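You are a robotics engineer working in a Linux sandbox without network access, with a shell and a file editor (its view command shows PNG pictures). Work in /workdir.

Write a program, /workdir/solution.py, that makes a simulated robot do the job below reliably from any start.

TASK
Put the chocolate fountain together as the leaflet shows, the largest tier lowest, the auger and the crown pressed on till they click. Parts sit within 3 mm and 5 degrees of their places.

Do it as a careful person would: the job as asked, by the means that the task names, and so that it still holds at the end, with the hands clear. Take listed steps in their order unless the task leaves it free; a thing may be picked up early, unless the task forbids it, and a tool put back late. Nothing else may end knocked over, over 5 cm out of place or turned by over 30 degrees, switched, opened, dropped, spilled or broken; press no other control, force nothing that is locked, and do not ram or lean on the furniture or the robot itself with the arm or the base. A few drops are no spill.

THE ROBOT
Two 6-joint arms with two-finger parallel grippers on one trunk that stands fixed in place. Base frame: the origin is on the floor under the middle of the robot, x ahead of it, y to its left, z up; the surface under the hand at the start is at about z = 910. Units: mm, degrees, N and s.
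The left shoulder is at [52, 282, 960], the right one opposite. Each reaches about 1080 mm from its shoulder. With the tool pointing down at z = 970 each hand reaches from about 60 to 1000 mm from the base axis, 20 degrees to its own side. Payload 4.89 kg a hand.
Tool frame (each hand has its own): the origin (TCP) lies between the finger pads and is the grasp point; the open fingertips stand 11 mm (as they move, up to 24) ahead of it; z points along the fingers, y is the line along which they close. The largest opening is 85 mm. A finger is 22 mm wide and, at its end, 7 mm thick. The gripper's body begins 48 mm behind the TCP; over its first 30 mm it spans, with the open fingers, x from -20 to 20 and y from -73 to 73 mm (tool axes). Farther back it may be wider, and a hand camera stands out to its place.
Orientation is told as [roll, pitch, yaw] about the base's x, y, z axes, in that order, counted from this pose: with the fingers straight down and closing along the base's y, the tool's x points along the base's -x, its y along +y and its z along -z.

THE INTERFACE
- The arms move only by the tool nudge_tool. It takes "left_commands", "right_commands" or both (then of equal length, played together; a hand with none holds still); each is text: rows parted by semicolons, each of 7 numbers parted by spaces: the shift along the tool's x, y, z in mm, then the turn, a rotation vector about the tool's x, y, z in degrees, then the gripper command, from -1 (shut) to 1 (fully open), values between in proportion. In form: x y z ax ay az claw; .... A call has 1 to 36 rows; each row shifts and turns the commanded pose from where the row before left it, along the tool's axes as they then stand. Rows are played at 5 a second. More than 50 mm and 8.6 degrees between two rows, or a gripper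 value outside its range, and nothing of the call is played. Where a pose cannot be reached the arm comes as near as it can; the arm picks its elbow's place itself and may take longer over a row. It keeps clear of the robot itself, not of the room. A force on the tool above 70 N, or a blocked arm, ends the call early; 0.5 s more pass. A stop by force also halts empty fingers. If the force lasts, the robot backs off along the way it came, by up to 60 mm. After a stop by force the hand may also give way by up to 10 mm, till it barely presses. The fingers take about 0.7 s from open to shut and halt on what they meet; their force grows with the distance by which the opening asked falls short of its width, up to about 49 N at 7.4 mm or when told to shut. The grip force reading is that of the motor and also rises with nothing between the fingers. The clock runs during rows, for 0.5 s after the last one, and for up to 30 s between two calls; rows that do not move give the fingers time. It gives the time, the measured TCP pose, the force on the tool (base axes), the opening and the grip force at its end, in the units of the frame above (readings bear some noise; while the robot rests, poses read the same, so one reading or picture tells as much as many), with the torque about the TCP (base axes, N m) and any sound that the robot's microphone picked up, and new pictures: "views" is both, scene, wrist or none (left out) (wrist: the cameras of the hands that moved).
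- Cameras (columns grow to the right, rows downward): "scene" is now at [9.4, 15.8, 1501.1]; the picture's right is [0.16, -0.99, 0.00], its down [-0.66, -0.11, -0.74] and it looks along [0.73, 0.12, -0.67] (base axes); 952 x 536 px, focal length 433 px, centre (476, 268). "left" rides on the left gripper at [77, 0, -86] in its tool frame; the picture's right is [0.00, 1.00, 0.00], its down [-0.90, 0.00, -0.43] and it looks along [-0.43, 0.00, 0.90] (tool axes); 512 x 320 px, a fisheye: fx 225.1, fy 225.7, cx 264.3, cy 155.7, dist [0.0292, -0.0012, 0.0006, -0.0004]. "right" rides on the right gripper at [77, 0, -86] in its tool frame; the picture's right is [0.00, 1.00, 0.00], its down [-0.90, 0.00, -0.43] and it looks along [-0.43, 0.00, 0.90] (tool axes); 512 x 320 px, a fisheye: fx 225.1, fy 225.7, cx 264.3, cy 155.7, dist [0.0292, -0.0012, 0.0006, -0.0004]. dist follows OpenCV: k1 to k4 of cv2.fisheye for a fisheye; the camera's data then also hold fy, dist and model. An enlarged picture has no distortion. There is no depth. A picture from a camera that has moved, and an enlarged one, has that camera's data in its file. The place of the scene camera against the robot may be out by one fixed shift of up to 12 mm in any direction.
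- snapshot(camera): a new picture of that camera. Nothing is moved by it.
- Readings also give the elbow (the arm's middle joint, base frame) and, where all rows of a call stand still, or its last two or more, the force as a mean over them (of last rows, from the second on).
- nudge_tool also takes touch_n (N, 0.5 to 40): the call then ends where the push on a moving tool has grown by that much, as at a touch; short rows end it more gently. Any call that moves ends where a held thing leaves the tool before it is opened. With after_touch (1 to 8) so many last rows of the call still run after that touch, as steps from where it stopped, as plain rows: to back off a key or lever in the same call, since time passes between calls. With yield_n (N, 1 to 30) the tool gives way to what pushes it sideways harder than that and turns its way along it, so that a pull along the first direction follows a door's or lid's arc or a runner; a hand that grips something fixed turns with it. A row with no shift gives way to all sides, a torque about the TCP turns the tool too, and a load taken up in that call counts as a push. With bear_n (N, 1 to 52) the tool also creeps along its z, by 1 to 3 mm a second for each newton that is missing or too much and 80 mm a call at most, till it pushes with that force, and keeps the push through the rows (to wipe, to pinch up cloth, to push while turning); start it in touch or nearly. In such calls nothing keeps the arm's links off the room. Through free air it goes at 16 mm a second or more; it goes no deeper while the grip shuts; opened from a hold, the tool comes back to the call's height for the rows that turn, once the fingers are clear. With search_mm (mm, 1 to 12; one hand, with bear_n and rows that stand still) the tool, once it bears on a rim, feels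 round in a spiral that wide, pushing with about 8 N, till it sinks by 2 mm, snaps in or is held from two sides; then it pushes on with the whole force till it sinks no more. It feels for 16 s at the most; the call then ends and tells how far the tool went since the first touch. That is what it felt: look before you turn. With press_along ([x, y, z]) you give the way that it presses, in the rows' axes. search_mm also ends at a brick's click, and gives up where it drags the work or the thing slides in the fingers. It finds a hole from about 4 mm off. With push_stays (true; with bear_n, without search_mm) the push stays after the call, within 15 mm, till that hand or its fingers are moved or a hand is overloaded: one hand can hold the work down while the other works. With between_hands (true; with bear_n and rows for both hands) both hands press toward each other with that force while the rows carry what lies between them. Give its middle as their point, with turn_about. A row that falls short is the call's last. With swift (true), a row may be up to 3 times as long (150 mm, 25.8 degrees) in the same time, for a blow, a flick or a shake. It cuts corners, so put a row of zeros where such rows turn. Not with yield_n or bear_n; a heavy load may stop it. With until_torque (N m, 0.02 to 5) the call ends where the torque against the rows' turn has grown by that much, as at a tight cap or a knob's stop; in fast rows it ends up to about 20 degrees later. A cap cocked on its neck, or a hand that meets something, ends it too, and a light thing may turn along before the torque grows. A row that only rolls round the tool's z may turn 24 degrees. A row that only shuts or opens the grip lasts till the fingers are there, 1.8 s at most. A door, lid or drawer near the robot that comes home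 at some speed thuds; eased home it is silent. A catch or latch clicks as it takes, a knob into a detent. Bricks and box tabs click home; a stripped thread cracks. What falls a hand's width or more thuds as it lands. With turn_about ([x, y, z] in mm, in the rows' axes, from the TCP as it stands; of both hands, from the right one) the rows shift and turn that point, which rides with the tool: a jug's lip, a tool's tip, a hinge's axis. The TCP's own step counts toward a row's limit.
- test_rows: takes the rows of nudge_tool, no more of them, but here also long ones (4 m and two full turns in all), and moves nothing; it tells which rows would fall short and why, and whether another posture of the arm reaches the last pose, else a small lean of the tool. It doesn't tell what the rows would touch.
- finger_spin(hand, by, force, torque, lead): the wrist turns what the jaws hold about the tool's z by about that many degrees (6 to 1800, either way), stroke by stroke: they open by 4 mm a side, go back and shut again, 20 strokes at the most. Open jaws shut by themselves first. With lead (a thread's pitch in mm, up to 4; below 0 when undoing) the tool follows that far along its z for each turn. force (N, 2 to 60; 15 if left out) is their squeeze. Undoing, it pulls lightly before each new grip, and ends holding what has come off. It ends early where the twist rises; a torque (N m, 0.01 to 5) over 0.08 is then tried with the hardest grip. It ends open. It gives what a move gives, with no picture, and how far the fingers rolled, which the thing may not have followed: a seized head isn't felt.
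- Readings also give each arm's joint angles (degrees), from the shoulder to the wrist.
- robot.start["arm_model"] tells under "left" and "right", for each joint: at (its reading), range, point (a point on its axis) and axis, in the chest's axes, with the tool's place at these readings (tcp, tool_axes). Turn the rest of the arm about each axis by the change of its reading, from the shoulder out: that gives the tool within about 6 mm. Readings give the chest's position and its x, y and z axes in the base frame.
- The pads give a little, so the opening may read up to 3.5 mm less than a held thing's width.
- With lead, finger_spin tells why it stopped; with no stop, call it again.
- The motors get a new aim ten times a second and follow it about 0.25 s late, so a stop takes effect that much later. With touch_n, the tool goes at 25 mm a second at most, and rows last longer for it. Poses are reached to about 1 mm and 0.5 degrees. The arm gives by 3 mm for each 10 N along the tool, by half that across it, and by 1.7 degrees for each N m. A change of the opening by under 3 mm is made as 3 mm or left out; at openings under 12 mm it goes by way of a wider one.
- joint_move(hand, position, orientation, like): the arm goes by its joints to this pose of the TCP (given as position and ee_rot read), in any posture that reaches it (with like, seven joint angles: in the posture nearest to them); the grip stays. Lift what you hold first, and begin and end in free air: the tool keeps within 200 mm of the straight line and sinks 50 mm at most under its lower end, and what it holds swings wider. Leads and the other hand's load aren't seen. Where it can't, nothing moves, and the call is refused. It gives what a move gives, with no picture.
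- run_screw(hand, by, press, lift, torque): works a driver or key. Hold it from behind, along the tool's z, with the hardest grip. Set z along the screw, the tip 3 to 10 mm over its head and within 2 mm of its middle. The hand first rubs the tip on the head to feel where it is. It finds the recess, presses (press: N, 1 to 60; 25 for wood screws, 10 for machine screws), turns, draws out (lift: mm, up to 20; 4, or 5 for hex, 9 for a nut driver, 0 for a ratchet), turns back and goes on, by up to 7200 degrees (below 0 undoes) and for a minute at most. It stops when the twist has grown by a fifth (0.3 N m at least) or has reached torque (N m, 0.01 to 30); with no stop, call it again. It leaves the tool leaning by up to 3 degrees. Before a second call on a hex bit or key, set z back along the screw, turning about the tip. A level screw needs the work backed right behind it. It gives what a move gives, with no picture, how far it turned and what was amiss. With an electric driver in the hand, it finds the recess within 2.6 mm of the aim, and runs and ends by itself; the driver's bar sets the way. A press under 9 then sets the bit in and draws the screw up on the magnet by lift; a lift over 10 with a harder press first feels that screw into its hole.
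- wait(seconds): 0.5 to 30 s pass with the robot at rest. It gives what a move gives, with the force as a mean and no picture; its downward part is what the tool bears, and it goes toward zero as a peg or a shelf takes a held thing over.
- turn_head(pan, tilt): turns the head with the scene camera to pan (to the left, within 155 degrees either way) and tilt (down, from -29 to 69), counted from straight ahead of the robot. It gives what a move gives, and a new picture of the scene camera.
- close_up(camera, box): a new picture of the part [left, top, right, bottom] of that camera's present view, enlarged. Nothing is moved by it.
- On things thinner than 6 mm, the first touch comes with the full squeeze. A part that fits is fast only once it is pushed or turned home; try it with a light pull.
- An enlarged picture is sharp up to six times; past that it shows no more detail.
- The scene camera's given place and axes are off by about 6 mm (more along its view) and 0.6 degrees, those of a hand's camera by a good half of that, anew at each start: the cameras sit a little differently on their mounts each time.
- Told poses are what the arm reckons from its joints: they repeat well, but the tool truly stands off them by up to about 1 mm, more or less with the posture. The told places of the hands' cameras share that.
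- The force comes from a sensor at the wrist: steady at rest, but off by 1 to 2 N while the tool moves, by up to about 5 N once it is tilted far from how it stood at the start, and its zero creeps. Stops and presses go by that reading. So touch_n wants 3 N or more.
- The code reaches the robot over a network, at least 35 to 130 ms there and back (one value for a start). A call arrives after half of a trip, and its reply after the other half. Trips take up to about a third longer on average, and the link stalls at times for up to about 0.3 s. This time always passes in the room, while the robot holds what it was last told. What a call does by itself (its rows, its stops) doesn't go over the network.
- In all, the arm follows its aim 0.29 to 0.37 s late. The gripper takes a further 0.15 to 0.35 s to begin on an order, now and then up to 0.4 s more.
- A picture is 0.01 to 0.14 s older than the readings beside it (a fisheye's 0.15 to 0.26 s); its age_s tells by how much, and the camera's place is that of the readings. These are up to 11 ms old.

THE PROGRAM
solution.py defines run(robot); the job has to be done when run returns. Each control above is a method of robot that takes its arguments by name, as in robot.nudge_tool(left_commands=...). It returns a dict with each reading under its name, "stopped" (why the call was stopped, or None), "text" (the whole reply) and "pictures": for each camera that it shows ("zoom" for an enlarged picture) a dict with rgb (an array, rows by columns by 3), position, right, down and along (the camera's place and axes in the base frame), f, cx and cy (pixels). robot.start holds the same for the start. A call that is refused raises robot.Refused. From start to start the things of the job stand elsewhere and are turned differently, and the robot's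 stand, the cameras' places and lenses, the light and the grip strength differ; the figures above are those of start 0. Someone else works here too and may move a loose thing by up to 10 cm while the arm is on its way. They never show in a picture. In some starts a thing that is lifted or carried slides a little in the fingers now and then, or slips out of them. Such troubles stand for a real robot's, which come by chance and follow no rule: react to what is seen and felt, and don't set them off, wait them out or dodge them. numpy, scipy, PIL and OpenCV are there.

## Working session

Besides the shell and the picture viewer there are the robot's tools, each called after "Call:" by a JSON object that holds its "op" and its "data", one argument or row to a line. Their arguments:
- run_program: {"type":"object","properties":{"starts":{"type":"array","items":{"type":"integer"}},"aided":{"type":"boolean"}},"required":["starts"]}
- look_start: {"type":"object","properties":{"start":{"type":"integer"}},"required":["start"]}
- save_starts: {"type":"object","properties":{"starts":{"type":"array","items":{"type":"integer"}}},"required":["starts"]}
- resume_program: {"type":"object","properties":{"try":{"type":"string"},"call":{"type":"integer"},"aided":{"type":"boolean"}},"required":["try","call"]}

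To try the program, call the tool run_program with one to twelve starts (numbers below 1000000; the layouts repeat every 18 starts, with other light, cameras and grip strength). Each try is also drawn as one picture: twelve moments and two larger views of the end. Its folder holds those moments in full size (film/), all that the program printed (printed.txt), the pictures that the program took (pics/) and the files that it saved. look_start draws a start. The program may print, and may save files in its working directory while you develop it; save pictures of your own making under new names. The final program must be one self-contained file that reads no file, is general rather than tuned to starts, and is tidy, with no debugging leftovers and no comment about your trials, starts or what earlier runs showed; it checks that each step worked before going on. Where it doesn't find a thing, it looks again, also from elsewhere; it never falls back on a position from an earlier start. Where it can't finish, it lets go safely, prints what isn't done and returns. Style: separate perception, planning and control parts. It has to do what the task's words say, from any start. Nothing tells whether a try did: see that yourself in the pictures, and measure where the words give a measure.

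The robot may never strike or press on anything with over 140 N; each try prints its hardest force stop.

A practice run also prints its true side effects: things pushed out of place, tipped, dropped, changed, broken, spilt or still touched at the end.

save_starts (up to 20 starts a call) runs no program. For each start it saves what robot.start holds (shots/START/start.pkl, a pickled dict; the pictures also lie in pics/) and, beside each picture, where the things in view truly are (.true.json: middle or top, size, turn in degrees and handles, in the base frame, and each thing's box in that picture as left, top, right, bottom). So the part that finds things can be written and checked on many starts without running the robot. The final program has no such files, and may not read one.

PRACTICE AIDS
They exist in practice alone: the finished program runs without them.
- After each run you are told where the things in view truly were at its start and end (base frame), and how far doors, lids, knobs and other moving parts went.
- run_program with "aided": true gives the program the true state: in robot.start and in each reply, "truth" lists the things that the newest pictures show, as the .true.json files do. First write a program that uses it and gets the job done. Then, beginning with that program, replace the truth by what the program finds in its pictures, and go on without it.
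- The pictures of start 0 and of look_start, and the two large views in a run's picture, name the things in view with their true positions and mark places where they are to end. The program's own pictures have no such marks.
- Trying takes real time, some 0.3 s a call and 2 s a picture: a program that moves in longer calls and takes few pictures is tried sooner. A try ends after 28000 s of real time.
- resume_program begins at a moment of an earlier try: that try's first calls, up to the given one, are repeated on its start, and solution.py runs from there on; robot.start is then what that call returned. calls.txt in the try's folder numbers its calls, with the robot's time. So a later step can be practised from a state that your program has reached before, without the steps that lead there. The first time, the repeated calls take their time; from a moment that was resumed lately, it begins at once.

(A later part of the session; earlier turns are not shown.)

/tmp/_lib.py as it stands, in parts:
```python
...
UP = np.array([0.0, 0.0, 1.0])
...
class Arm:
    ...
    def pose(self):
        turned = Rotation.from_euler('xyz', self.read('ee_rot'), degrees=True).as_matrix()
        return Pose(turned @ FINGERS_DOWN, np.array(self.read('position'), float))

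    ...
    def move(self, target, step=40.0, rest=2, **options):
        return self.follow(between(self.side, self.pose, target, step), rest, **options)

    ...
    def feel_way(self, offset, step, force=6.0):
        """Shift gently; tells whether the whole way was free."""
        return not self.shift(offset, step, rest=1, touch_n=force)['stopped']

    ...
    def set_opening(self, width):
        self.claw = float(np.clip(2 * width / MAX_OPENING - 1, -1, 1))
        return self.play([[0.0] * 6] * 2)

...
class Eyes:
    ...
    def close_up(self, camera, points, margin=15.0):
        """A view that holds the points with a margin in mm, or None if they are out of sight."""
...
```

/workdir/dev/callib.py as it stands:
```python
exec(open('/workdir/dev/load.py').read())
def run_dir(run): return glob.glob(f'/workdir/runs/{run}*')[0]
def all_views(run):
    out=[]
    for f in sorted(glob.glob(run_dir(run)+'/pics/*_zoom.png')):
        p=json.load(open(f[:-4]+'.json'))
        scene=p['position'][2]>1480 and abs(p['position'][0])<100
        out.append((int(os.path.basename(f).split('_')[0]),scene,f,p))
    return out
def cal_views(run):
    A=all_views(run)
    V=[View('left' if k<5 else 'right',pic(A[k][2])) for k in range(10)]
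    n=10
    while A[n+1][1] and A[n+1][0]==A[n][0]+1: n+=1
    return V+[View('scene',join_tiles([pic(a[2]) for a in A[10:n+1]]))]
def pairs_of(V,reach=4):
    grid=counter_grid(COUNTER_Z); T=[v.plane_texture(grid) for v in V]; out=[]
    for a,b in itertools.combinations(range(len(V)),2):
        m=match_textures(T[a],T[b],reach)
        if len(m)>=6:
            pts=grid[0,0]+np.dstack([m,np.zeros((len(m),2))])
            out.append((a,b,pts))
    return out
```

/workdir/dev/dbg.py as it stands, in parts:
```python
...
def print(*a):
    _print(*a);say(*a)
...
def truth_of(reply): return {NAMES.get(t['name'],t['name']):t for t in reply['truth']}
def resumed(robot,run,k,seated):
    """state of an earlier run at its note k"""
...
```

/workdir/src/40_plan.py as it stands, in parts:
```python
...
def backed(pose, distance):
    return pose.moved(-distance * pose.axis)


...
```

```bash
cd /workdir; cat src/10_shapes.py
```

```text
# =============================================================================
# The parts, as solids turned about their axes
# =============================================================================

class Shape:
    """A closed profile of (radius, height, shows as an edge), run anticlockwise.

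    `rests` are the tilts other than upright at which the part can lie.
    """

    spins = False

    def __init__(self, name, profile, white=False, rests=()):
        self.name, self.white, self.rests = name, white, rests
        profile = np.array(profile, float)
        self.corners, self.crisp = profile[:, :2], profile[:, 2] > 0
        self.sides = np.roll(self.corners, -1, 0) - self.corners
        self.normals = unit(self.sides[:, ::-1] * [1, -1])
        self.radius, self.height = self.corners.max(0)
        self.lying_tilt = next((tilt for tilt in rests if tilt > 70), None)
        self.tumbles = 180 in rests

    @property
    def bulk_radius(self):
        return np.hypot(self.radius, self.height / 2)

    def skin(self):
        """Points spread over the part's surface, in its own frame."""
        spacing = max(5.0, self.radius / 8)
        rings = [corner + side * share for corner, side in zip(self.corners, self.sides)
                 for share in np.arange(0, 1, spacing / np.linalg.norm(side))]
        return np.vstack([r * circle(np.arange(0, 2 * np.pi, spacing / max(r, 1)))[0] + h * UP for r, h in rings])

    def middle(self, pose):
        return pose.at(self.height / 2)

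    def slid(self, pose, distance):
        """The pose moved along its axis in the way that changes the part's look least."""
        return pose.moved(distance * pose.axis)

    def attitudes(self, tilts):
        """Rotations that tip the part by these tilts toward all sides, closely enough for a search."""
        result = []
        for tilt in tilts:
            count = int(np.ceil(2 * np.pi * np.sin(np.radians(tilt)) * self.bulk_radius / 7.0 + 1e-6))
            spins = range(0, 360, 90) if self.spins else [0]
            result += [turn([0, 0, 360 * k / count]) @ turn([0, tilt, 0]) @ turn([0, 0, spin])
                       for k in range(count) for spin in spins]
        return result

    def flipped(self, pose):
        """The pose turned end for end, with the part's widest stretch where it was."""
        waist = self.corners[self.corners[:, 0] > 0.98 * self.radius, 1].mean()
        return pose.turned(turn(180 * pose.R[:, 0]), pose.at(waist))

    def lookalikes(self, pose):
        """The pose, and others that a distant picture may have been taken for."""
        poses = [pose, self.flipped(pose)] if pose.tilt > 15 or self.tumbles else [pose]
        rotations = self.attitudes((0, *self.rests)) if self.tumbles else []
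        return poses + [pose.turned(rotation @ pose.R.T, self.middle(pose)) for rotation in rotations]

    def bottom(self, pose):
        """The height of the part's lowest point."""
        return self.middle(pose)[2] - self.depth_below_middle(pose.axis)

    def hull(self, pose):
        """Points round the part's foot and top."""
        angles = np.radians(np.arange(0, 360, 30))
        return pose([[self.radius * np.cos(a), self.radius * np.sin(a), h] for a in angles for h in (0, self.height)])

    def depth_below_middle(self, axis):
        """How far the part reaches down from its middle with its axis so."""
        across = np.hypot(axis[0], axis[1])
        return float(np.max(self.corners[:, 0] * across - (self.corners[:, 1] - self.height / 2) * axis[2]))

    def distance(self, points):
        """Distance of points in the part's frame from its surface, below zero inside."""
        flat = np.column_stack([np.hypot(points[:, 0], points[:, 1]), points[:, 2]])[:, None] - self.corners
        share = np.clip((flat * self.sides).sum(-1) / (self.sides ** 2).sum(-1), 0, 1)
        nearest = np.linalg.norm(flat - share[..., None] * self.sides, axis=-1).min(1)
        rise = np.where(self.sides[:, 1] == 0, 1e-9, self.sides[:, 1])
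        level = flat[..., 1] / rise
        crossings = ((level >= 0) & (level < 1) & (level * self.sides[:, 0] > flat[..., 0])).sum(1)
        return np.where(crossings % 2, -nearest, nearest)

    def may_hide(self, pose, point, radius, eye):
        """Whether the part at a pose comes near the line of sight to a ball."""
        sight, offset = point - eye, self.middle(pose) - eye
        miss = offset - np.clip(offset @ sight / (sight @ sight), 0, 1) * sight
        return np.linalg.norm(miss) < self.bulk_radius + radius

    def hides(self, points, eye):
        """Which points the part hides from the eye, all in the part's frame."""
        ray = unit(eye - points)[:, None]
        start = points[:, None]
        (r0, h0), (dr, dh) = self.corners.T, self.sides.T
        dh = np.where(dh == 0, 1e-3, dh)
        cone, slope = dr * (start[..., 2] - h0) + dh * r0, dr * ray[..., 2]
        a = dh ** 2 * (ray[..., :2] ** 2).sum(-1) - slope ** 2
        b = dh ** 2 * (ray[..., :2] * start[..., :2]).sum(-1) - cone * slope
        c = dh ** 2 * (start[..., :2] ** 2).sum(-1) - cone ** 2
        square = b ** 2 - a * c
        hidden = np.zeros(square.shape, bool)
        for sign in (-1, 1):
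            t = (-b + sign * np.sqrt(np.abs(square))) / np.where(a == 0, 1e-12, a)
            share = (start[..., 2] + t * ray[..., 2] - h0) / dh
            hidden |= (square > 0) & (t > 0.3) & (share >= 0) & (share <= 1)
        return hidden.any(1)

    def edges(self, eye, spacing):
        """Points on the creases and outlines that face the eye, their tangents and outward normals."""
        found = []
        for k, (r, h) in enumerate(self.corners):
            count = int(np.clip(2 * np.pi * r / spacing, 12, 160 / spacing))
            out, along = circle((np.arange(count) + 0.37 * k) * 2 * np.pi / count)
            points = r * out + h * UP
            normals = [n[0] * out + n[1] * UP for n in self.normals[[k - 1, k]]]
            before, after = (((eye - points) * n).sum(1) > 0 for n in normals)
            keep = (r > 0) & ((before | after) if self.crisp[k] else (before != after))
            found.append((points[keep], along[keep], unit(sum(normals))[keep]))
        for (r, h), (dr, dh), (nr, nh) in zip(self.corners, self.sides, self.normals):
            count = int(np.hypot(dr, dh) / spacing)
            reach = nr * np.hypot(eye[0], eye[1])
            level = nr * r - nh * (eye[2] - h)
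            if count and r + dr / 2 > 0 and abs(level) < abs(reach):
                for sign in (-1, 1):
                    out, _ = circle(np.full(count, np.arctan2(eye[1], eye[0]) + sign * np.arccos(level / reach)))
                    share = (np.arange(count)[:, None] + 0.5) / count
                    found.append(((r + share * dr) * out + (h + share * dh) * UP,
                                  unit(dr * out + dh * UP), nr * out + nh * UP))
        return [np.vstack(column) for column in zip(*found)]

    def outline(self, pose, eye, spacing=1.5):
        """The edge points that the eye sees of the part at a pose, and their tangents."""
        eye = pose.inverse()(eye)
        points, tangents, normals = self.edges(eye, spacing)
        seen = ~self.hides(points + 0.15 * normals, eye)
        return pose(points[seen]), tangents[seen] @ pose.R.T


class Auger(Shape):
    """A shaft with a screw flight, so that its turn about its own axis shows too."""

    spins = True
    flight_radius, pitch, flight_from, flight_to, flight_thickness = 11.2, 20.0, 16.0, 156.0, 1.3

    def __init__(self, name, profile):
        super().__init__(name, profile, white=True, rests=(90,))
        self.radius = self.flight_radius
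        bulk = rod(name, self.radius, self.height)
        self.skin, self.distance, self.depth_below_middle = bulk.skin, bulk.distance, bulk.depth_below_middle

    def slid(self, pose, distance):
        return pose @ Pose(turn([0, 0, 360 * distance / self.pitch]), distance * UP)

    def lookalikes(self, pose):
        flipped = pose.turned(turn(180 * pose.R[:, 0]), self.middle(pose))
        ends = [pose] + [self.slid(flipped, d).moved(-d * flipped.axis) for d in (0, 5, 10, 15) if pose.tilt > 15]
        return [self.slid(end, distance) for end in ends for distance in (0, -5, 5, -10, 10)]

    def edges(self, eye, spacing):
        heights = np.arange(self.flight_from, self.flight_to, spacing * 0.4)
        out, along = circle(2 * np.pi * (heights - self.flight_from) / self.pitch)
        tangents = unit(along * self.flight_radius + UP * self.pitch / (2 * np.pi))
        middle = self.flight_radius * out + heights[:, None] * UP
        sight = unit(eye - middle)
        outward = np.sign((sight * out).sum(1, keepdims=True))
        rise = -outward * np.sign((sight * np.cross(out, tangents)).sum(1, keepdims=True))
        flight = middle + rise * UP * self.flight_thickness / 2, tangents, unit(out + rise * UP)
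        return [np.vstack(pair) for pair in zip(super().edges(eye, spacing), flight)]

    def hides(self, points, eye):
        path = points[:, None] + np.linspace(1.5, 40, 28)[:, None] * unit(eye - points)[:, None]
        turns = (path[..., 2] - self.flight_from) / self.pitch
        inside = (np.hypot(path[..., 0], path[..., 1]) < self.flight_radius) & (turns > 0)
        inside &= path[..., 2] < self.flight_to
        layer = np.floor(turns - np.unwrap(np.arctan2(path[..., 1], path[..., 0]), axis=1) / (2 * np.pi))
        crosses = (np.diff(layer, axis=1) != 0) & inside[:, 1:] & inside[:, :-1]
        return crosses.any(1) | super().hides(points, eye)


class Handle(Shape):
    """The handle of a jug or a cup, toward x in its frame. The skin takes in the spout opposite."""

    spins = True
    thickness = 14.0

    def __init__(self, vessel, reach):
        super().__init__('handle', np.column_stack([vessel.corners, vessel.crisp]))
        rim, height = self.radius, self.height
        bends = np.array([[rim + 2, 0, 0.27], [reach - 4, 0, 0.3], [reach, 0, 0.4], [reach, 0, 0.72],
                          [reach - 8, 0, 0.83], [rim + 6, 0, 0.87]]) * [1, 1, height]
        self.line = np.vstack([np.linspace(a, b, int(np.linalg.norm(b - a) / 2), False)
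                               for a, b in zip(bends, bends[1:])])
        tube = self.line[::2, None] + self.thickness / 2 * np.vstack([np.eye(3), -np.eye(3)])
        self.skin = np.vstack([*tube, [[-rim - 7, y, height] for y in (-8, 0, 8)]])

    def edges(self, eye, spacing):
        tangents = unit(np.gradient(self.line, axis=0))
        aside = unit(np.cross(tangents, eye - self.line))
        normals = np.vstack([aside, -aside])
        return np.tile(self.line, (2, 1)) + self.thickness / 2 * normals, np.tile(tangents, (2, 1)), normals


def circle(angles):
    """Outward and along-the-circle directions at these angles."""
    cos, sin, zero = np.cos(angles), np.sin(angles), np.zeros(len(angles))
    return np.column_stack([cos, sin, zero]), np.column_stack([-sin, cos, zero])


def rod(name, radius, height):
    return Shape(name, [(0, 0, 0), (radius, 0, 1), (radius, height, 1), (0, height, 0)])


def vessel_shape(name, foot, rim, height):
    return Shape(name, [(0, 0, 0), (foot, 0, 1), (rim, height, 1), (rim - 2.5, height, 1),
                        (foot - 2.5, 5, 0), (0, 5, 0)])


def tier_shape(name, bore, radius):
    collar = bore + 3.5
    return Shape(name, [(radius, 0, 1), (radius - 2.8, 7.8, 0), ((radius + collar) / 2, 13.7, 0), (collar, 18, 1),
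                        (collar - 0.2, 29.3, 0), (collar - 0.5, 30, 1), (bore, 30, 1), (bore, 16.3, 1),
                        (bore + 2, 15, 0), ((radius + collar) / 2 - 1, 12, 0), (radius - 4, 6, 0), (radius - 2, 0, 1)],
                 rests=(10, 20))


BASE = Shape('base', [(0, 0, 0), (69.8, 0, 0), (71, 6, 0), (72, 9, 0), (64.3, 65.2, 0), (60, 70, 0), (56, 70, 1),
                      (54.3, 73.8, 0), (53, 77, 1), (48.8, 77, 1), (45.9, 74, 1), (45.9, 70, 1), (4, 70, 0),
                      (4, 98.6, 0), (2.6, 100, 1), (0, 100, 0)])
BOWL = Shape('bowl', [(4.6, 0, 1), (44, 0, 1), (45, 4, 0), (80.2, 32.2, 1), (80.2, 44, 1), (77.5, 44.2, 1),
                      (77.6, 33, 1), (40, 4, 1), (12.1, 4, 0), (12.1, 16.5, 1), (10.6, 18, 1), (4.6, 18, 1)],
             rests=(7, 15))
AUGER = Auger('auger', [(4.2, 0, 1), (8.1, 0, 1), (8.1, 13.6, 1), (4, 13.6, 0), (4, 172.6, 0), (2.6, 174, 1),
                        (0, 174, 0), (0, 12, 0), (4.2, 12, 0)])
TOWER = Shape('tower', [(12.5, 0, 1), (21.9, 0, 1), (21.9, 71.3, 1), (19.6, 72, 0), (19.6, 106.8, 1), (17.4, 107, 0),
                        (17.4, 141.6, 1), (15.2, 142, 0), (15.2, 179.2, 0), (14.6, 180, 1), (12.4, 180, 1)],
              rests=(90,))
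LARGE_TIER = tier_shape('large tier', 20.0, 60.0)
MEDIUM_TIER = tier_shape('medium tier', 17.8, 49.0)
SMALL_TIER = tier_shape('small tier', 15.6, 38.0)
TIERS = (LARGE_TIER, MEDIUM_TIER, SMALL_TIER)
GUIDE = Shape('guide', [(6.1, 0, 1), (10.8, 0, 1), (12.1, 1.3, 1), (12.1, 7, 0), (15, 7, 1), (15, 16.8, 1),
                        (14, 18, 0), (4.4, 18, 1), (4.4, 2.2, 1)], white=True, rests=(25, 58, 90, 160, 180))
CROWN = Shape('crown', [(15.7, 0, 1), (18.6, 0, 1), (18.6, 26.2, 1), (27, 37, 1), (24.6, 38, 1), (15.6, 26.3, 1),
                        (10.4, 26.3, 1), (10.5, 23, 0), (15.7, 23, 0)], rests=(17, 62, 77, 90, 180))
JUG = vessel_shape('jug', 38.5, 45.0, 100.0)
CUP = vessel_shape('cup', 31.0, 36.0, 75.0)
HANDLES = {JUG: Handle(JUG, 84.0), CUP: Handle(CUP, 74.0)}


# =============================================================================
# The robot's own shape
# =============================================================================

FINGERS_DOWN = np.diag([-1.0, 1.0, -1.0])
MAX_OPENING = 85.0
PAD_HALF_WIDTH = 11.0
ARM_THICKNESS = 124.0
CAMERA_ON_TOOL = np.array([77.0, 0.0, -86.0])
SIDE_SIGN = {'left': 1.0, 'right': -1.0}


def other(side):
    return 'left' if side == 'right' else 'right'


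def fingertip_reach(opening):
    """How far the fingertips stand ahead of the TCP."""
    return np.sqrt(57.15 ** 2 - (opening / 2 - 4.9) ** 2) - 33.0


class Hand:
    """The gripper at one opening, as boxes in the tool's frame."""

    def __init__(self, opening):
        tip, gap = fingertip_reach(opening), opening / 2
        finger = [(-11, gap, tip - 22, 11, gap + 8, tip), (-11, gap, tip - 38, 11, gap + 14, tip - 22),
                  (-16, gap, tip - 54, 16, gap + 33, tip - 36), (-18, gap / 2, -85, 18, gap / 2 + 55, tip - 54)]
        mirrored = [(x0, -y1, z0, x1, -y0, z1) for x0, y0, z0, x1, y1, z1 in finger]
        body = [(-20, -40, -85, 20, 40, -44), (-38, -38, -242, 38, 38, -85),
                (-52, -16, -113, -20, 16, -75), (20, -14, -112, 97, 14, -76)]
        self.low, self.high = np.split(np.array(finger + mirrored + body, float), 2, axis=1)
        self.corners = np.vstack([np.where(pick, self.high, self.low) for pick in itertools.product((0, 1), repeat=3)])

    def distance(self, points):
        outside = np.maximum(np.maximum(self.low - points[:, None], points[:, None] - self.high), 0)
        return np.sqrt((outside ** 2).sum(-1).min(1))

    def may_hide(self, *_):
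        return True

    def hides(self, points, eye):
        others = ~np.all((self.low < eye) & (eye < self.high), axis=1)
        ray = (eye - points)[:, None] + 1e-9
        cuts = (self.low[others] - points[:, None]) / ray, (self.high[others] - points[:, None]) / ray
        enter, leave = np.minimum(*cuts).max(-1), np.maximum(*cuts).min(-1)
        return ((enter < leave) & (leave > 0) & (enter < 1)).any(1)


class Posture:
    """How an arm stands, elbow up, with its tool at a pose. The left arm mirrors the right."""

    shoulder = np.array([60.0, -420.0, 960.0])
    upper_arm, forearm, wrist_offset, wrist_link, tool_length = 425.0, 392.0, 134.0, 100.0, 242.0

    def __init__(self, side, pose):
        mirror = np.array([1.0, -SIDE_SIGN[side], 1.0])
        across, along = pose.R[:, 0] * mirror, pose.axis * mirror
        centre = pose.p * mirror - self.tool_length * along - self.shoulder
        heading = np.arctan2(centre[1], centre[0]) - np.arcsin(self.wrist_offset / max(np.hypot(*centre[:2]), 135))
        outward = np.array([np.cos(heading), np.sin(heading), 0.0])
        aside = np.array([-outward[1], outward[0], 0.0])
        link = np.cross(along, aside)
        self.wrist_bend = float(np.degrees(np.arcsin(min(np.linalg.norm(link), 1.0))))
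        link = unit(link)
        self.roll = float(np.degrees(np.arctan2(np.cross(across, link) @ along, -link @ across))) * mirror[1]
        wrist = centre - self.wrist_offset * aside - self.wrist_link * link
        self.stretch = float(np.linalg.norm(wrist))
        spread = (self.upper_arm ** 2 + self.stretch ** 2 - self.forearm ** 2) / (2 * self.upper_arm * self.stretch)
        rise = np.arctan2(wrist[2], wrist @ outward) + np.arccos(np.clip(spread, -1, 1))
        elbow = self.upper_arm * (np.cos(rise) * outward + np.sin(rise) * UP)
        offset = self.wrist_offset * aside
        joints = [offset, elbow + offset, elbow, wrist, wrist + offset, centre]
        self.joints = (np.array(joints) + self.shoulder) * mirror

    @property
    def possible(self):
        return 260 < self.stretch < 806 and abs(self.roll) < 168 and self.wrist_bend > 25

    def distance(self, points):
        """How far each point lies from the arm's links."""
        start, span = self.joints[:-1], np.diff(self.joints, axis=0)
        offset = points[:, None] - start
        share = np.clip((offset * span).sum(-1) / (span ** 2).sum(-1), 0, 1)
        return np.sqrt(((offset - share[..., None] * span) ** 2).sum(-1).min(1)) - ARM_THICKNESS / 2

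    def may_hide(self, _, point, radius, eye):
        return self.distance(np.linspace(point, eye, 20)[:-2]).min() < radius

    def hides(self, points, eye):
        return (self.distance(np.linspace(points, eye, 20)[:-2].reshape(-1, 3)).reshape(-1, len(points)) < -10).any(0)
```

```bash
cd /workdir; sed -n 60,85p runs/045_start16/calls.txt; cat dev/state.py dev/tail_state.py dev/tail_over2.py dev/build.sh dev/dbg.py
```

```text
60 136.1 s close_up
61 139.0 s nudge_tool
62 140.8 s nudge_tool
63 143.3 s nudge_tool
64 145.3 s nudge_tool
65 146.8 s nudge_tool
66 148.8 s nudge_tool
67 158.0 s nudge_tool
68 163.5 s nudge_tool
69 163.5 s close_up
70 163.6 s close_up
71 163.7 s close_up
72 170.0 s nudge_tool
73 173.3 s nudge_tool
74 176.4 s nudge_tool
75 178.6 s nudge_tool
76 180.6 s nudge_tool
77 183.1 s nudge_tool
78 184.7 s nudge_tool
79 184.8 s close_up
80 184.8 s close_up
81 184.9 s close_up
82 194.7 s nudge_tool
83 196.5 s nudge_tool
84 201.2 s nudge_tool
85 201.2 s close_up
# usage: state.py run note -> dev/tail_state.py
exec(open('/workdir/dev/callib.py').read())
run,k=sys.argv[1],int(sys.argv[2])
V=cal_views(run);m=calibrate(V);b=Search([V[-1]]).board();sc=Search([V[-1]]).scale(b)
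N=pickle.load(open(run_dir(run)+f'/note{k:03d}.pkl','rb'))
L=lambda R,p:(R.tolist(),p.tolist())
open('/workdir/dev/tail_state.py','w').write('STATE='+repr(dict(mounts={c:L(p.R,p.p) for c,p in m.items()},board=L(b.R,b.p),scale=L(sc.R,sc.p),parts={n:L(*p) for n,p in N['parts'].items()}))+'\n')
STATE={'mounts': {'left': ([[0.9999866483202653, -0.003400628510649782, 0.0038908748289808942], [0.0033731297171924537, 0.9999694425210945, 0.007052376901629575], [-0.003914738447614913, -0.007039158315040304, 0.9999675620104398]], [-1.2515740241969329, -3.0118461893375237, -1.7155563468549493]), 'right': ([[0.999981259948681, 0.0037860700111079473, 0.0048109692702641], [-0.0037770991863606616, 0.9999911138173981, -0.001872380296853997], [-0.004818015482003981, 0.0018541737002348247, 0.9999866742945651]], [-1.4619482137509079, 1.6750276346071842, 5.206786663045697]), 'scene': ([[0.9999013651564791, -0.011729864137399414, 0.007724651806243081], [0.011729153884713447, 0.9999312016900306, 0.00013724387089367488], [-0.007725730215212982, -4.66267041246903e-05, 0.9999701550139345]], [-2.315383372836305, 7.072137554802593, 2.063779944125049])}, 'board': ([[0.9998476951563913, 0.01745240643728351, 0.0], [-0.01745240643728351, 0.9998476951563913, -0.0], [-0.0, 0.0, 1.0]], [539.0, 84.0, 919.0]), 'scale': ([[0.9999619230641712, 0.008726535498373935, 0.0], [-0.008726535498373935, 0.9999619230641712, -0.0], [-0.0, 0.0, 1.0]], [795.0, -28.0, 928.0]), 'parts': {'base': ([[0.9999684331322565, 5.800955901757427e-06, 0.007945609187992371], [2.1822913479915698e-05, 0.9999939566146281, -0.0034765295888177297], [-0.00794558133680887, 0.0034765932420098493, 0.9999623898110618]], [544.3484129424994, -322.754979272059, 910.0]), 'bowl': ([[0.999999999999735, 7.27846683352126e-07, -9.90011436208817e-15], [-7.278466833521269e-07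, 0.9999999999997349, 1.246218904471156e-14], [9.899920112047374e-15, -1.2461793901306221e-14, 0.9999999999999999]], [544.3484129424994, -322.754979272059, 980.0]), 'auger': ([[-0.470956386806994, 0.8821564950311828, 1.2733692893316654e-14], [-0.8821564950311827, -0.47095638680699403, -1.0587779344617966e-14], [-3.3430092749950708e-15, -1.6218682867692668e-14, 1.0]], [544.3484129424994, -322.754979272059, 998.0]), 'tower': ([[0.9999999999966147, 2.602103422524485e-06, 2.425439744247217e-15], [-2.6021034225244857e-06, 0.9999999999966144, -3.3170946778574707e-15], [-2.4253944005632744e-15, 3.316727023133371e-15, 1.0]], [544.3484129424994, -322.754979272059, 984.0]), 'medium tier': ([[0.9999354064880607, -6.35117194025264e-05, -0.011365685980977142], [-7.020575315951733e-05, 0.9999307965888153, -0.01176422986892699], [0.011365646603203227, 0.011764267912548964, 0.9998662030880796]], [495.78016109113156, 204.92491961230078, 917.4701634346922]), 'small tier': ([[0.6245461568005497, -0.7809171836167782, -0.010509536512270665], [0.78098656306542, 0.6244636508976693, 0.010253634419879133], [-0.001444415773313164, -0.014611674770302154, 0.9998922005013744]], [513.3149689752375, 337.7170487085468, 917.8743717797865]), 'crown': ([[-0.5075467735891394, 0.8614405387760383, -0.01778962541775392], [-0.8615355447453187, -0.5076825508902991, -0.0038642802572003625], [-0.01236033007821244, 0.013365091648313536, 0.9998342845519899]], [606.1410049588517, 314.39295281012613, 918.3179417701091]), 'guide': ([[-0.8922766371995094, 0.451348554952396, -0.011264308692470788], [-0.45144219234862804, -0.8922658371582463, 0.007850019602422792], [-0.0065076628215947774, 0.012089573304220787, 0.9999057418286599]], [605.8141918903874, 372.02772679462595, 918.3349727169882]), 'large tier': ([[0.4235778652158641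, -0.06399160353591028, -0.903596628355858], [-0.002583545215228026, -0.9975830266419676, 0.06943651956983814], [-0.9058560136099404, -0.027077289981726652, -0.42271941400171514]], [501.4604812450931, -321.22790846161513, 1037.8295695282504])}}
# practice only: the fingers are opened on purpose over the fountain
_rng=np.random.default_rng();_DROPS=set();ATTEMPTS=4
_line_up=Handler.line_up
def _dropping(self,step):
    if step.part.name in _DROPS:
        _DROPS.discard(step.part.name)
        arm=self.arms['right'];hover=plan_insertion(self.world,step,arm.load.in_hand)[1].moved(15*UP)
        corners=plan_route(self.world,'right',arm.pose,hover,arm.width,arm.load)
        last=([arm.pose]+corners)[-2];way=way_between('right',last,hover)
        back=_rng.uniform(35,65)
        arm.travel(corners[:-1]+[way[0](max(1-back/way[1],0))])
        arm.load,load=None,arm.load;arm.set_opening(load.width+10);arm.load=load
        print('DROP',step.part.name,round(back),(arm.load_pose.p-self.world.on_axis(0).p).round())
        raise Slip('dropped on purpose')
    _line_up(self,step)
Handler.line_up=_dropping
_fa=Lookout.find_again
def _told(self,step):
    r=self.eyes.link.call('snapshot',camera='scene');t=truth_of(r).get(step.part.name) if 'truth' in r else None
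    if t: say('TRUE',step.part.name,np.array(t['centre'])-self.world.on_axis(0).p,t.get('tilt'))
    _fa(self,step)
Lookout.find_again=_told
_run=run
def run(robot):
    _DROPS.update(s.part.name for s in STEPS[_rng.choice(FIRST):]);_run(robot)
#!/bin/bash
# usage: build.sh [dev tail files...]   (no files: the final program)
cd /workdir
if [ $# -eq 0 ]; then cat src/*.py | grep -v '#dev$' > solution.py; else cat src/*.py "$@" > solution.py; fi
python3 -m py_compile solution.py

import pickle,time
from PIL import Image
np.set_printoptions(precision=2,suppress=True,linewidth=200)
NAMES={'fountain motor base':'base','fountain bowl':'bowl','fountain tower':'tower','large tier':'large tier','medium tier':'medium tier','small tier':'small tier','auger guide':'guide','auger':'auger','fountain crown':'crown'}
SHAPES={s.name:s for s in (BASE,BOWL,AUGER,TOWER,LARGE_TIER,MEDIUM_TIER,SMALL_TIER,GUIDE,CROWN)}
_N=[0];_JOB=[None]
def say(*a):
    j=_JOB[0]
    with open('log.txt','a') as f: _print(f"[{j[0].count}]" if j else '',*[f'{x:.2f}' if isinstance(x,float) else x for x in a],file=f)
import builtins
_print=builtins.print
def print(*a):
    _print(*a);say(*a)
def _dump(v): return dict(camera=v.camera,rgb=v.rgb,R=v.pose.R,p=v.pose.p,f=v.f,c=v.centre)
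def note(tag,part,guess,fit,views):
    _N[0]+=1
    say(f'#{_N[0]}',tag,part.name,fit.pose.p,'d',fit.pose.p-guess.p,'tilt',fit.pose.tilt,'m',fit.match,np.array(fit.by_view))
    j=_JOB[0]
    pickle.dump(dict(tag=tag,part=part.name,guess=(guess.R,guess.p),fit=(fit.pose.R,fit.pose.p),views=[_dump(v) for v in views],
        hands=[(a.width,a.pose.R,a.pose.p) for a in j[1].values()],parts={s.name:(p.R,p.p) for s,p in j[2].parts.items()}),open(f'note{_N[0]:03d}.pkl','wb'))
_call=Link.call
def _counted(self,name,**k):
    self.count+=1
    r=_call(self,name,**k)
    if r.get('heard'): say('HEARD',r['heard'])
    if r.get('stopped') and 'changed by as much' not in r['stopped']: say('STOPPED',r['stopped'][:150])
    return r
Link.call=_counted;Link.count=0
def truth_of(reply): return {NAMES.get(t['name'],t['name']):t for t in reply['truth']}
def resumed(robot,run,k,seated):
    """state of an earlier run at its note k"""
    robot.start['pictures']={c:robot.snapshot(camera=c)['pictures'][c] for c in ('scene','left','right')}
    link=Link(robot);arms={s:Arm(link,s) for s in SIDE_SIGN};eyes=Eyes(link,arms)
    S=STATE
    eyes.mounts={c:Pose(np.array(R),np.array(p)) for c,(R,p) in S['mounts'].items()}
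    world=World(Pose(*map(np.array,S['board'])),Pose(*map(np.array,S['scale'])),{},{SHAPES[n]:Pose(*map(np.array,p)) for n,p in S['parts'].items()})
    world.seated=[BASE]+[s.part for s in STEPS[:seated]]
    for a in arms.values(): a.claw=2*min(a.width,85)/85-1
    _JOB[0]=(link,arms,world)
    return Job(link,arms,eyes,world)
```

```bash
cd /workdir; cat src/50_control.py src/60_look.py
```

```text
# =============================================================================
# Control
# =============================================================================

class Mishap(Exception):
    """Something went wrong that a fresh look and another try may mend."""


class Slip(Mishap):
    """The held part has left the fingers."""


class Link:
    """Passes calls to the robot, keeps the newest readings and counts the clicks that it hears."""

    def __init__(self, robot):
        self.robot = robot
        self.reading = robot.start
        self.clicks = 0

    def call(self, name, **arguments):
        try:
            reply = getattr(self.robot, name)(**arguments)
        except self.robot.Refused as refusal:
            raise Mishap(f'the robot refused {name}: {refusal}') from refusal
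        self.clicks += any(sound in str(reply.get('heard')) for sound in ('snap', 'click'))
        if 'left_position' in reply and 'right_position' in reply:
            self.reading = reply
        return reply


class Arm:
    """One arm with its gripper. Moves are reckoned from the measured pose."""

    give = np.array([0.2, 0.2, 0.42])  # mm for each N, in the tool's axes

    def __init__(self, link, side):
        self.link, self.side = link, side
        self.claw = 1.0
        self.load = None

    def read(self, name):
        return self.link.reading[f'{self.side}_{name}']

    @property
    def pose(self):
        turned = Rotation.from_euler('xyz', self.read('ee_rot'), degrees=True).as_matrix()
        return Pose(turned @ FINGERS_DOWN, np.array(self.read('position'), float))

    @property
    def width(self):
        return float(self.read('width'))

    @property
    def force(self):
        return np.array(self.read('force'), float)

    @property
    def load_pose(self):
        return self.pose @ self.load.in_hand

    def load_seen_at(self, pose):
        self.load = replace(self.load, in_hand=self.pose.inverse() @ pose)

    def play(self, steps, **options):
        """Play steps (shift and turn in the tool's axes); returns the last reply."""
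        for first in range(0, len(steps), 36):
            rows = ';'.join(' '.join(f'{v:.3f}' for v in (*step, self.claw)) for step in steps[first:first + 36])
            reply = self.link.call('nudge_tool', views='none', **{f'{self.side}_commands': rows}, **options)
            if self.load and (self.width < min(6, self.load.width / 3) or 'left the tool' in str(reply['stopped'])):
                raise Slip(f'the {self.load.part.name} slipped from the fingers')
            if reply['stopped']:
                break
        return reply

    def follow(self, poses, rest=2, **options):
        steps, here = [], self.pose
        for pose in poses:
            step = here.inverse() @ pose
            steps.append([*step.p, *rotvec_of(step.R)])
            here = pose
        return self.play(steps + [[0.0] * 6] * rest, **options)

    def move(self, target, step=40.0, rest=2, **options):
        return self.follow(between(self.side, self.pose, target, step), rest, **options)

    def shift(self, offset, step=20.0, rest=2, **options):
        return self.move(self.pose.moved(offset), step, rest, **options)

    def travel(self, corners):
        legs = zip([self.pose] + corners, corners)
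        return self.follow([pose for a, b in legs for pose in between(self.side, a, b, 40.0)], rest=3)

    def feel_way(self, offset, step, force=6.0):
        """Shift gently; tells whether the whole way was free."""
        return not self.shift(offset, step, rest=1, touch_n=force)['stopped']

    def press_down(self, force, **options):
        """Press straight down with a force, and ease off again."""
        before = self.force
        self.play([[0.0] * 6] * 12, bear_n=force, press_along=(self.pose.R.T @ -UP).tolist(), **options)
        say('pressed', self.pose.p, self.force, self.link.reading.get('heard'), self.link.reading['stopped'])  #dev
        self.ease_off(before)

    def press_slowly(self, force):
        """Let the push on the fingertips grow to a force, so slowly that what gives way is not thrown home."""
        before = self.force
        for _ in range(4):
            missing = force - (self.force - before)[2]
            if missing < 2 or self.shift(-0.95 * self.give[2] * missing * UP, 2.0)['stopped']:
                break
        say('pressed slowly', self.pose.p, self.force, self.link.reading.get('heard'))  #dev
        self.ease_off(before)

    def ease_off(self, force_when_free):
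        axes = self.pose.R
        self.shift(axes @ (self.give * (axes.T @ (self.force - force_when_free))), 4.0)
        say('eased', self.pose.p, self.force)  #dev

    def set_opening(self, width):
        self.claw = float(np.clip(2 * width / MAX_OPENING - 1, -1, 1))
        return self.play([[0.0] * 6] * 2)

    def open_wide(self):
        if self.claw < 1:
            self.set_opening(MAX_OPENING)


class Mover:
    """Moves the arms along ways that keep clear of what is known."""

    def __init__(self, arms, world):
        self.arms, self.world = arms, world

    def go(self, side, goal):
        arm = self.arms[side]
        if same_pose(arm.pose, goal, 2, 1):
            return
        route = plan_route(self.world, side, arm.pose, goal, arm.width, arm.load)
        if not route:
            raise Mishap(f'no free way for the {side} hand')
        stopped = arm.travel(route)['stopped']
        if stopped or np.linalg.norm(arm.pose.p - goal.p) > 6:
            raise Mishap(f'the {side} hand did not get there ({stopped})')

    def park(self, side):
        self.go(side, parked_pose(side))


class Eyes:
    """Takes enlarged pictures and gives them their calibrated cameras."""

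    def __init__(self, link, arms):
        self.link, self.arms = link, arms
        self.whole = {name: View(name, picture) for name, picture in link.reading['pictures'].items()}
        self.on_tool = {side: arm.pose.inverse() @ self.whole[side].told for side, arm in arms.items()}
        self.mounts = dict.fromkeys(self.whole, IDENTITY)

    def turn_head(self, pan, tilt):
        self.whole['scene'] = View('scene', self.link.call('turn_head', pan=pan, tilt=tilt)['pictures']['scene'])

    def pixels_now(self, camera, points):
        view = self.whole[camera]
        told = view.told if camera == 'scene' else self.arms[camera].pose @ self.on_tool[camera]
        view.pose = told @ self.mounts[camera]
        return view.project(points)

    def picture(self, camera, low, high):
        box = [int(round(v)) for v in (*low, *high)]
        return self.link.call('close_up', camera=camera, box=box)['pictures']['zoom']

    def close_up(self, camera, points, margin=15.0):
        """A view that holds the points with a margin in mm, or None if they are out of sight."""
        size = self.whole[camera].size
        around = np.reshape(points, (-1, 1, 3)) + margin * np.vstack([np.eye(3), -np.eye(3)])
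        pixels = np.clip(self.pixels_now(camera, around.reshape(-1, 3)), 0, size)
        low, high = pixels.min(0), pixels.max(0)
        if min(high - low) < 8:
            return None
        half = np.maximum((high - low) / 2, size[1] / 12)
        middle = np.clip((low + high) / 2, half, size - half)
        return View(camera, self.picture(camera, middle - half, middle + half), self.mounts[camera])

    def close_ups(self, cameras, points, margin=15.0):
        return list(filter(None, (self.close_up(camera, points, margin) for camera in cameras)))

    def panorama(self, zoom=3.5):
        """One large view of the counter from the scene camera, joined from enlarged tiles."""
        points = np.array(list(itertools.product((340, 920), (-540, 560), (COUNTER_Z, COUNTER_Z + 190))))
        size = self.whole['scene'].size
        pixels = np.clip(self.pixels_now('scene', points), 0, size)
        low, high, tile = pixels.min(0), pixels.max(0), np.round(size / zoom)
        counts = np.ceil((high - low) / (tile - 3)).astype(int)
        starts = [np.linspace(low[k], max(high[k] - tile[k], low[k]), counts[k]).round() for k in (0, 1)]
        corners = [np.minimum(corner, size - tile) for corner in itertools.product(*starts)]
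        tiles = [self.picture('scene', corner, corner + tile) for corner in corners]
        return View('scene', join_tiles(tiles), self.mounts['scene'])


# =============================================================================
# Looking: keeping the knowledge of the counter true
# =============================================================================

CAMERAS = ('scene', 'left', 'right')
SEARCH_ORDER = (BOWL, AUGER, TOWER, LARGE_TIER, MEDIUM_TIER, SMALL_TIER, CROWN, GUIDE)


def first_survey(eyes, arms):
    """Calibrate the cameras from high above the counter, and find the board and the parts."""
    eyes.turn_head(0, 42)
    for side, arm in arms.items():
        arm.move(parked_pose(side), rest=0)
    views = []
    for side, arm in arms.items():
        for pose in calibration_poses(side):
            arm.move(pose, rest=3)
            views.append(eyes.close_up(side, survey_target(side), 200))
        arm.move(parked_pose(side))
    panorama = eyes.panorama()
    eyes.mounts = calibrate(views + [panorama])
    search = Search([panorama], views)
    board = search.board()
    base = search.standing(BASE, board, 0.0)
    if base.match < SEEN:
        base = Search([view for view in views if view.camera == 'right'], [panorama]).standing(BASE, board, 0.0)
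    if base.match < SEEN - 0.08:
        raise Mishap('the base is not found')
    parts = {BASE: base.pose.moved((COUNTER_Z - base.pose.p[2]) * UP)}
    for part in SEARCH_ORDER:
        for pose in search.loose(part, board, parts)[:1]:
            parts[part] = pose
    say('survey', base.match, board.p, *[f'{part.name} {part.middle(pose).round()} t{pose.tilt:.0f}' for part, pose in parts.items()])  #dev
    return World(board, search.scale(board), search.vessels(board), parts)


class Lookout:
    """Measures parts from close by, and finds them again when they are not where they were."""

    def __init__(self, eyes, mover):
        self.eyes, self.mover = eyes, mover
        self.arms, self.world = mover.arms, mover.world
        self.shifts_at_fountain = {camera: np.zeros(3) for camera in CAMERAS}
        self.sides_to_search_from = itertools.cycle([(0, 5), (-70, 25), (70, 25), (0, 30)])

    def covers(self, part):
        """All that may hide some of a part."""
        hands = [(Hand(arm.width), arm.pose) for arm in self.arms.values()]
        links = [(Posture(side, arm.pose), IDENTITY) for side, arm in self.arms.items()]
        things = {**self.world.parts, **self.world.vessels}
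        return hands + links + [(shape, pose) for shape, pose in things.items() if shape is not part]

    # --- loose parts ----------------------------------------------------------

    def confirm(self, part, guesses, side):
        """Fit a loose part again with a hand's camera close by; returns its match, 0 if it is not there."""
        views = self.eyes.close_ups((side, 'scene'), np.vstack([part.hull(guess) for guess in guesses]))
        covers = self.covers(part)
        fit = fit_resting(part, guesses, views, covers)
        note('confirm', part, guesses[0], fit, views)  #dev
        pose, match = fit.pose, fit.match
        if views and self.world.stands_on_board(pose):
            pose = part.slid(pose, BOARD_Z - pose.p[2])
            own = fit_in_view(part, pose, views[0], 0.1, covers)
            say('own', own.pose.p, own.match)  #dev
            if own.match > SEEN:
                sight = part.middle(own.pose) - views[0].pose.p
                pose, match = own.pose.moved(sight / sight[2] * (BOARD_Z - own.pose.p[2])), max(match, own.match - 0.1)
                say('  ->', pose.p)  #dev
        unmoved = np.linalg.norm(fit.pose.p - guesses[0].p) < 2.5 and angle_between(pose.axis, guesses[0].axis) < 3
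        if match < SEEN + (-0.05 if unmoved else 0.05):
            return 0.0
        self.world.parts[part] = pose
        return match

    def inspect(self, part, guess):
        """Bring a hand's camera over a place; returns the part's match there, 0 if it is not there."""
        looks = [(distance, yaw, slant)
                 for distance in (210, 270, 340) for slant in (15, 35, 50) for yaw in (0, 40, -40)]
        target = part.middle(guess) + 0.4 * part.height * guess.axis[2] * UP
        plans = {side: plan_view(self.world, side, target, looks, [parked_pose(other(side))]) for side in SIDE_SIGN}
        side = min(plans, key=lambda side: plans[side][0] + 2 * (side == 'left'))
        if not plans[side][1]:
            return 0.0
        self.mover.park(other(side))
        self.arms[side].open_wide()
        self.mover.go(side, plans[side][1])
        return self.confirm(part, part.lookalikes(guess), side)

    # --- at the fountain ------------------------------------------------------

    def watch_fountain(self, step):
        """Bring the left hand's camera to the side of the fountain, out of the right arm's way."""
        near = itertools.product((68, 55, 42), (330, 400), (-90, -70, -110))
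        wide = itertools.product((68, 55, 42), (330, 400, 480), (-90, -45, -135))
        looks = [(distance, yaw, slant) for slant, distance, yaw in (*near, *wide)]
        right, target = self.arms['right'], self.world.on_axis(step.entry + step.part.height / 3).p
        work = [right.pose]
        if right.load:
            drops = np.linspace(0, right.load_pose.p[2] - COUNTER_Z - step.seat, 4)
            work = [right.pose.moved(-drop * UP) for drop in drops]
            work.append(backed(work[-1], STAND_OFF))
        pose = plan_view(self.world, 'left', target, looks, work)[1]
        if pose:
            self.arms['left'].open_wide()
            self.mover.go('left', pose)

    def fountain_views(self, points, margin=15.0):
        views = self.eyes.close_ups(CAMERAS, points, margin)
        for view in views:
            view.pose = view.pose.moved(self.shifts_at_fountain[view.camera])
        return views

    def measure_load(self, views=None):
        """Measure how the right hand's load sits in the fingers; tells whether it is seen there."""
        arm = self.arms['right']
        part = arm.load.part
        views = views or self.fountain_views(part.hull(arm.load_pose), 20.0)
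        fit = fit_held(arm.load, arm.pose, views, self.covers(part))
        note('held', part, arm.load_pose, fit, views)  #dev
        if fit.match > SEEN:
            arm.load_seen_at(fit.pose)
        return fit.match > SEEN

    def sight_on_fountain(self, step):
        """Measure the held part against the fountain, each camera being set by the mate that it sees."""
        arm, world = self.arms['right'], self.world
        world.parts[step.part] = arm.load_pose
        mate = world.parts[step.mate]
        around = step.mate.hull(mate)
        around[:, 2] = np.maximum(around[:, 2], around[:, 2].max() - 75)
        views = self.fountain_views(np.vstack([around, step.part.hull(arm.load_pose)]), 10.0)
        fit, shifts = agree_on(step.mate, mate, views, self.covers(step.mate))
        note('mate', step.mate, mate, fit, views)  #dev
        if fit.match < SEEN:
            raise Mishap('the fountain is not where it was')
        for view in views:
            view.pose = view.pose.moved(shifts.get(view.camera, 0))
            self.shifts_at_fountain[view.camera] += shifts.get(view.camera, 0)
        say('shifts', *self.shifts_at_fountain.values())  #dev
        world.move_fountain(fit.pose.p - mate.p)
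        if not self.measure_load(views):
            raise Mishap(f'the {step.part.name} is not seen in the hand')

    def see_on_fountain(self, step, heights):
        """Look for the part on the fountain's axis at some heights; tells whether it is there."""
        part = step.part
        guesses = [pose for height in heights for pose in spun(part, self.world.on_axis(height))]
        guesses += [part.flipped(pose) for pose in guesses if part.tumbles]
        views = self.fountain_views(np.vstack([part.hull(guess) for guess in guesses]))
        fit = fit_near(part, guesses, views, Doubt(2.5, 2.3, 3.0), self.covers(part))
        note('see', part, guesses[0], fit, views)  #dev
        if fit.match > SEEN:
            self.world.parts[part] = fit.pose
            say('on fountain', fit.pose.p - self.world.on_axis(step.seat).p)  #dev
        return fit.match > SEEN

    # --- after a mishap -------------------------------------------------------

    def refresh(self, search, without):
        """Bring the places of the fountain and of the loose parts but one up to date."""
        world = self.world
        lowest, height = (BOWL, STEPS[0].seat) if BOWL in world.seated else (BASE, 0.0)
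        fit = search.standing(lowest, world.board, height)
        foot = fit.pose.p + self.shifts_at_fountain['scene']
        say('fountain', foot - world.parts[lowest].p, fit.match)  #dev
        if fit.match > SEEN and world.off_axis(foot) > 4:
            world.move_fountain(foot - world.parts[lowest].p)
        for part in SEARCH_ORDER:
            if part is not without and part not in world.seated:
                old = world.parts.pop(part, None)
                stays = old and fit_part(part, old, search.views, Doubt(1.5, 1.0, 1.0), self.covers(part)).match > SEEN
                for pose in [old] if stays else search.loose(part, world.board, world.parts)[:1]:
                    world.parts[part] = pose
                    say('moved', part.name, part.middle(pose).round(), pose.tilt) if not stays else 0  #dev

    def glance(self, side, target, looks, margin):
        """Take a hand's camera to the best of some looks at a target, and back. Returns the views got."""
        pose = plan_view(self.world, side, target, looks, [parked_pose(other(side))])[1]
        if not pose:
            return []
        self.mover.park(other(side))
        self.arms[side].open_wide()
        self.mover.go(side, pose)
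        views = self.eyes.close_ups([side], target, margin)
        self.mover.park(side)
        return views

    def views_from_above(self):
        """Views of the counter from both hands' cameras, each time from another side."""
        yaw, slant = next(self.sides_to_search_from)
        looks = [(distance, yaw, slant) for distance in (420, 470, 520)] + [(470, 0, 5)]
        return [view for side in SIDE_SIGN for view in self.glance(side, survey_target(side), looks, 260)]

    def views_round_fountain(self, target):
        """Views of the whole fountain from both hands' cameras and the scene camera."""
        views = []
        for side, yaws in (('left', (-90, -70, -110)), ('right', (30, 0, 60, -30))):
            looks = [(distance, yaw, slant) for slant in (42, 30, 15) for distance in (380, 320) for yaw in yaws]
            views += self.glance(side, target, looks, 170)
        return views + self.eyes.close_ups(['scene'], target, 170)

    def places_to_inspect(self, step, search, by_fountain):
        """Where a lost part may be, found with more and more effort."""
        world, part = self.world, step.part
        yield from search.loose(part, world.board, world.parts)[:3]
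        if by_fountain:
            target = world.on_axis(step.entry / 2 + 30).p
            views = self.views_round_fountain(target)
            fit = find_lodged(part, views, {seated: world.parts[seated] for seated in world.seated}, target[2])
            note('lodged', part, fit.pose, fit, views)  #dev
            if fit.match > SEEN:
                yield fit.pose
        search = Search([*self.views_from_above(), self.eyes.panorama()])
        yield from search.loose(part, world.board, world.parts)[:3]

    def find_again(self, step):
        """Survey the counter anew, above all for this step's part."""
        world, part = self.world, step.part
        last = world.parts.pop(part, None)
        search = Search([self.eyes.panorama()])
        self.refresh(search, part)
        by_fountain = not last or world.off_axis(last.p) < 100
        if by_fountain:
            self.watch_fountain(step)
            if self.see_on_fountain(step, np.arange(step.seat, step.entry + 5, 5.0)):
                return
        doubtful = []
        for pose in self.places_to_inspect(step, search, by_fountain):
            say('place', part.middle(pose).round(), pose.tilt)  #dev
            world.parts[part] = pose
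            match = self.inspect(part, pose)
            if match > SURE:
                return
            doubtful.append(Fit(world.parts.pop(part), match))
        if not best_of(doubtful).match:
            raise Mishap(f'the {part.name} is not found')
        world.parts[part] = best_of(doubtful).pose
```

```bash
cd /workdir; sed -n 155,182p runs/045_start16/calls.txt; python3 - <<'E'
import json,glob
print(sorted(glob.glob('/workdir/runs/045_start16/pics/*'))[:4])
E
cat dev/tail_x.py
```

```text
155 361.1 s nudge_tool
156 361.1 s close_up
157 386.9 s nudge_tool
158 386.9 s close_up
159 387.0 s close_up
160 389.2 s nudge_tool
161 389.2 s close_up
162 389.3 s close_up
163 397.9 s nudge_tool
164 398.0 s close_up
165 398.1 s close_up
166 400.3 s nudge_tool
167 402.1 s nudge_tool
168 404.6 s nudge_tool
169 406.6 s nudge_tool
170 408.3 s nudge_tool
171 410.3 s nudge_tool
172 416.2 s nudge_tool
173 417.7 s nudge_tool
174 419.2 s nudge_tool
175 421.8 s nudge_tool
176 425.8 s nudge_tool
177 425.9 s snapshot
178 426.0 s close_up
179 426.1 s close_up
180 426.1 s close_up
181 426.2 s close_up
182 426.3 s close_up
['/workdir/runs/045_start16/pics/000_left.json', '/workdir/runs/045_start16/pics/000_left.png', '/workdir/runs/045_start16/pics/000_right.json', '/workdir/runs/045_start16/pics/000_right.png']
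STEPS=STEPS[:5];FIRST=[3]
```

```bash
cd /workdir; python3 dev/state.py 045_start16 20; cat > dev/tail_x.py <<'E'
def run(robot):
    job=resumed(robot,None,None,3);arm=job.arms['right'];eyes=job.lookout.eyes;arm.claw=-1
    def tell(tag):
        r=robot.snapshot(camera='scene');t=truth_of(r).get('large tier')
        print(tag,arm.pose.p,arm.pose.axis,arm.width,arm.force,t and {k:t[k] for k in t if k in('centre','tilt','turn')})
        v=eyes.close_up('scene',arm.pose.p+[0,0,-40],90);Image.fromarray(v.rgb).save(f'x_{tag}.png')
    tell('a')
    print(truth_of(robot.snapshot(camera='scene')).get('large tier'))
    arm.feel_way(-20*UP,4.0);tell('b')
    arm.set_opening(24);tell('c')
    for k in range(4):
        arm.move(backed(arm.pose,10),15.0);tell(f'd{k}')
E
dev/build.sh dev/dbg.py dev/tail_state.py dev/tail_x.py
```

```text
(no output)
```

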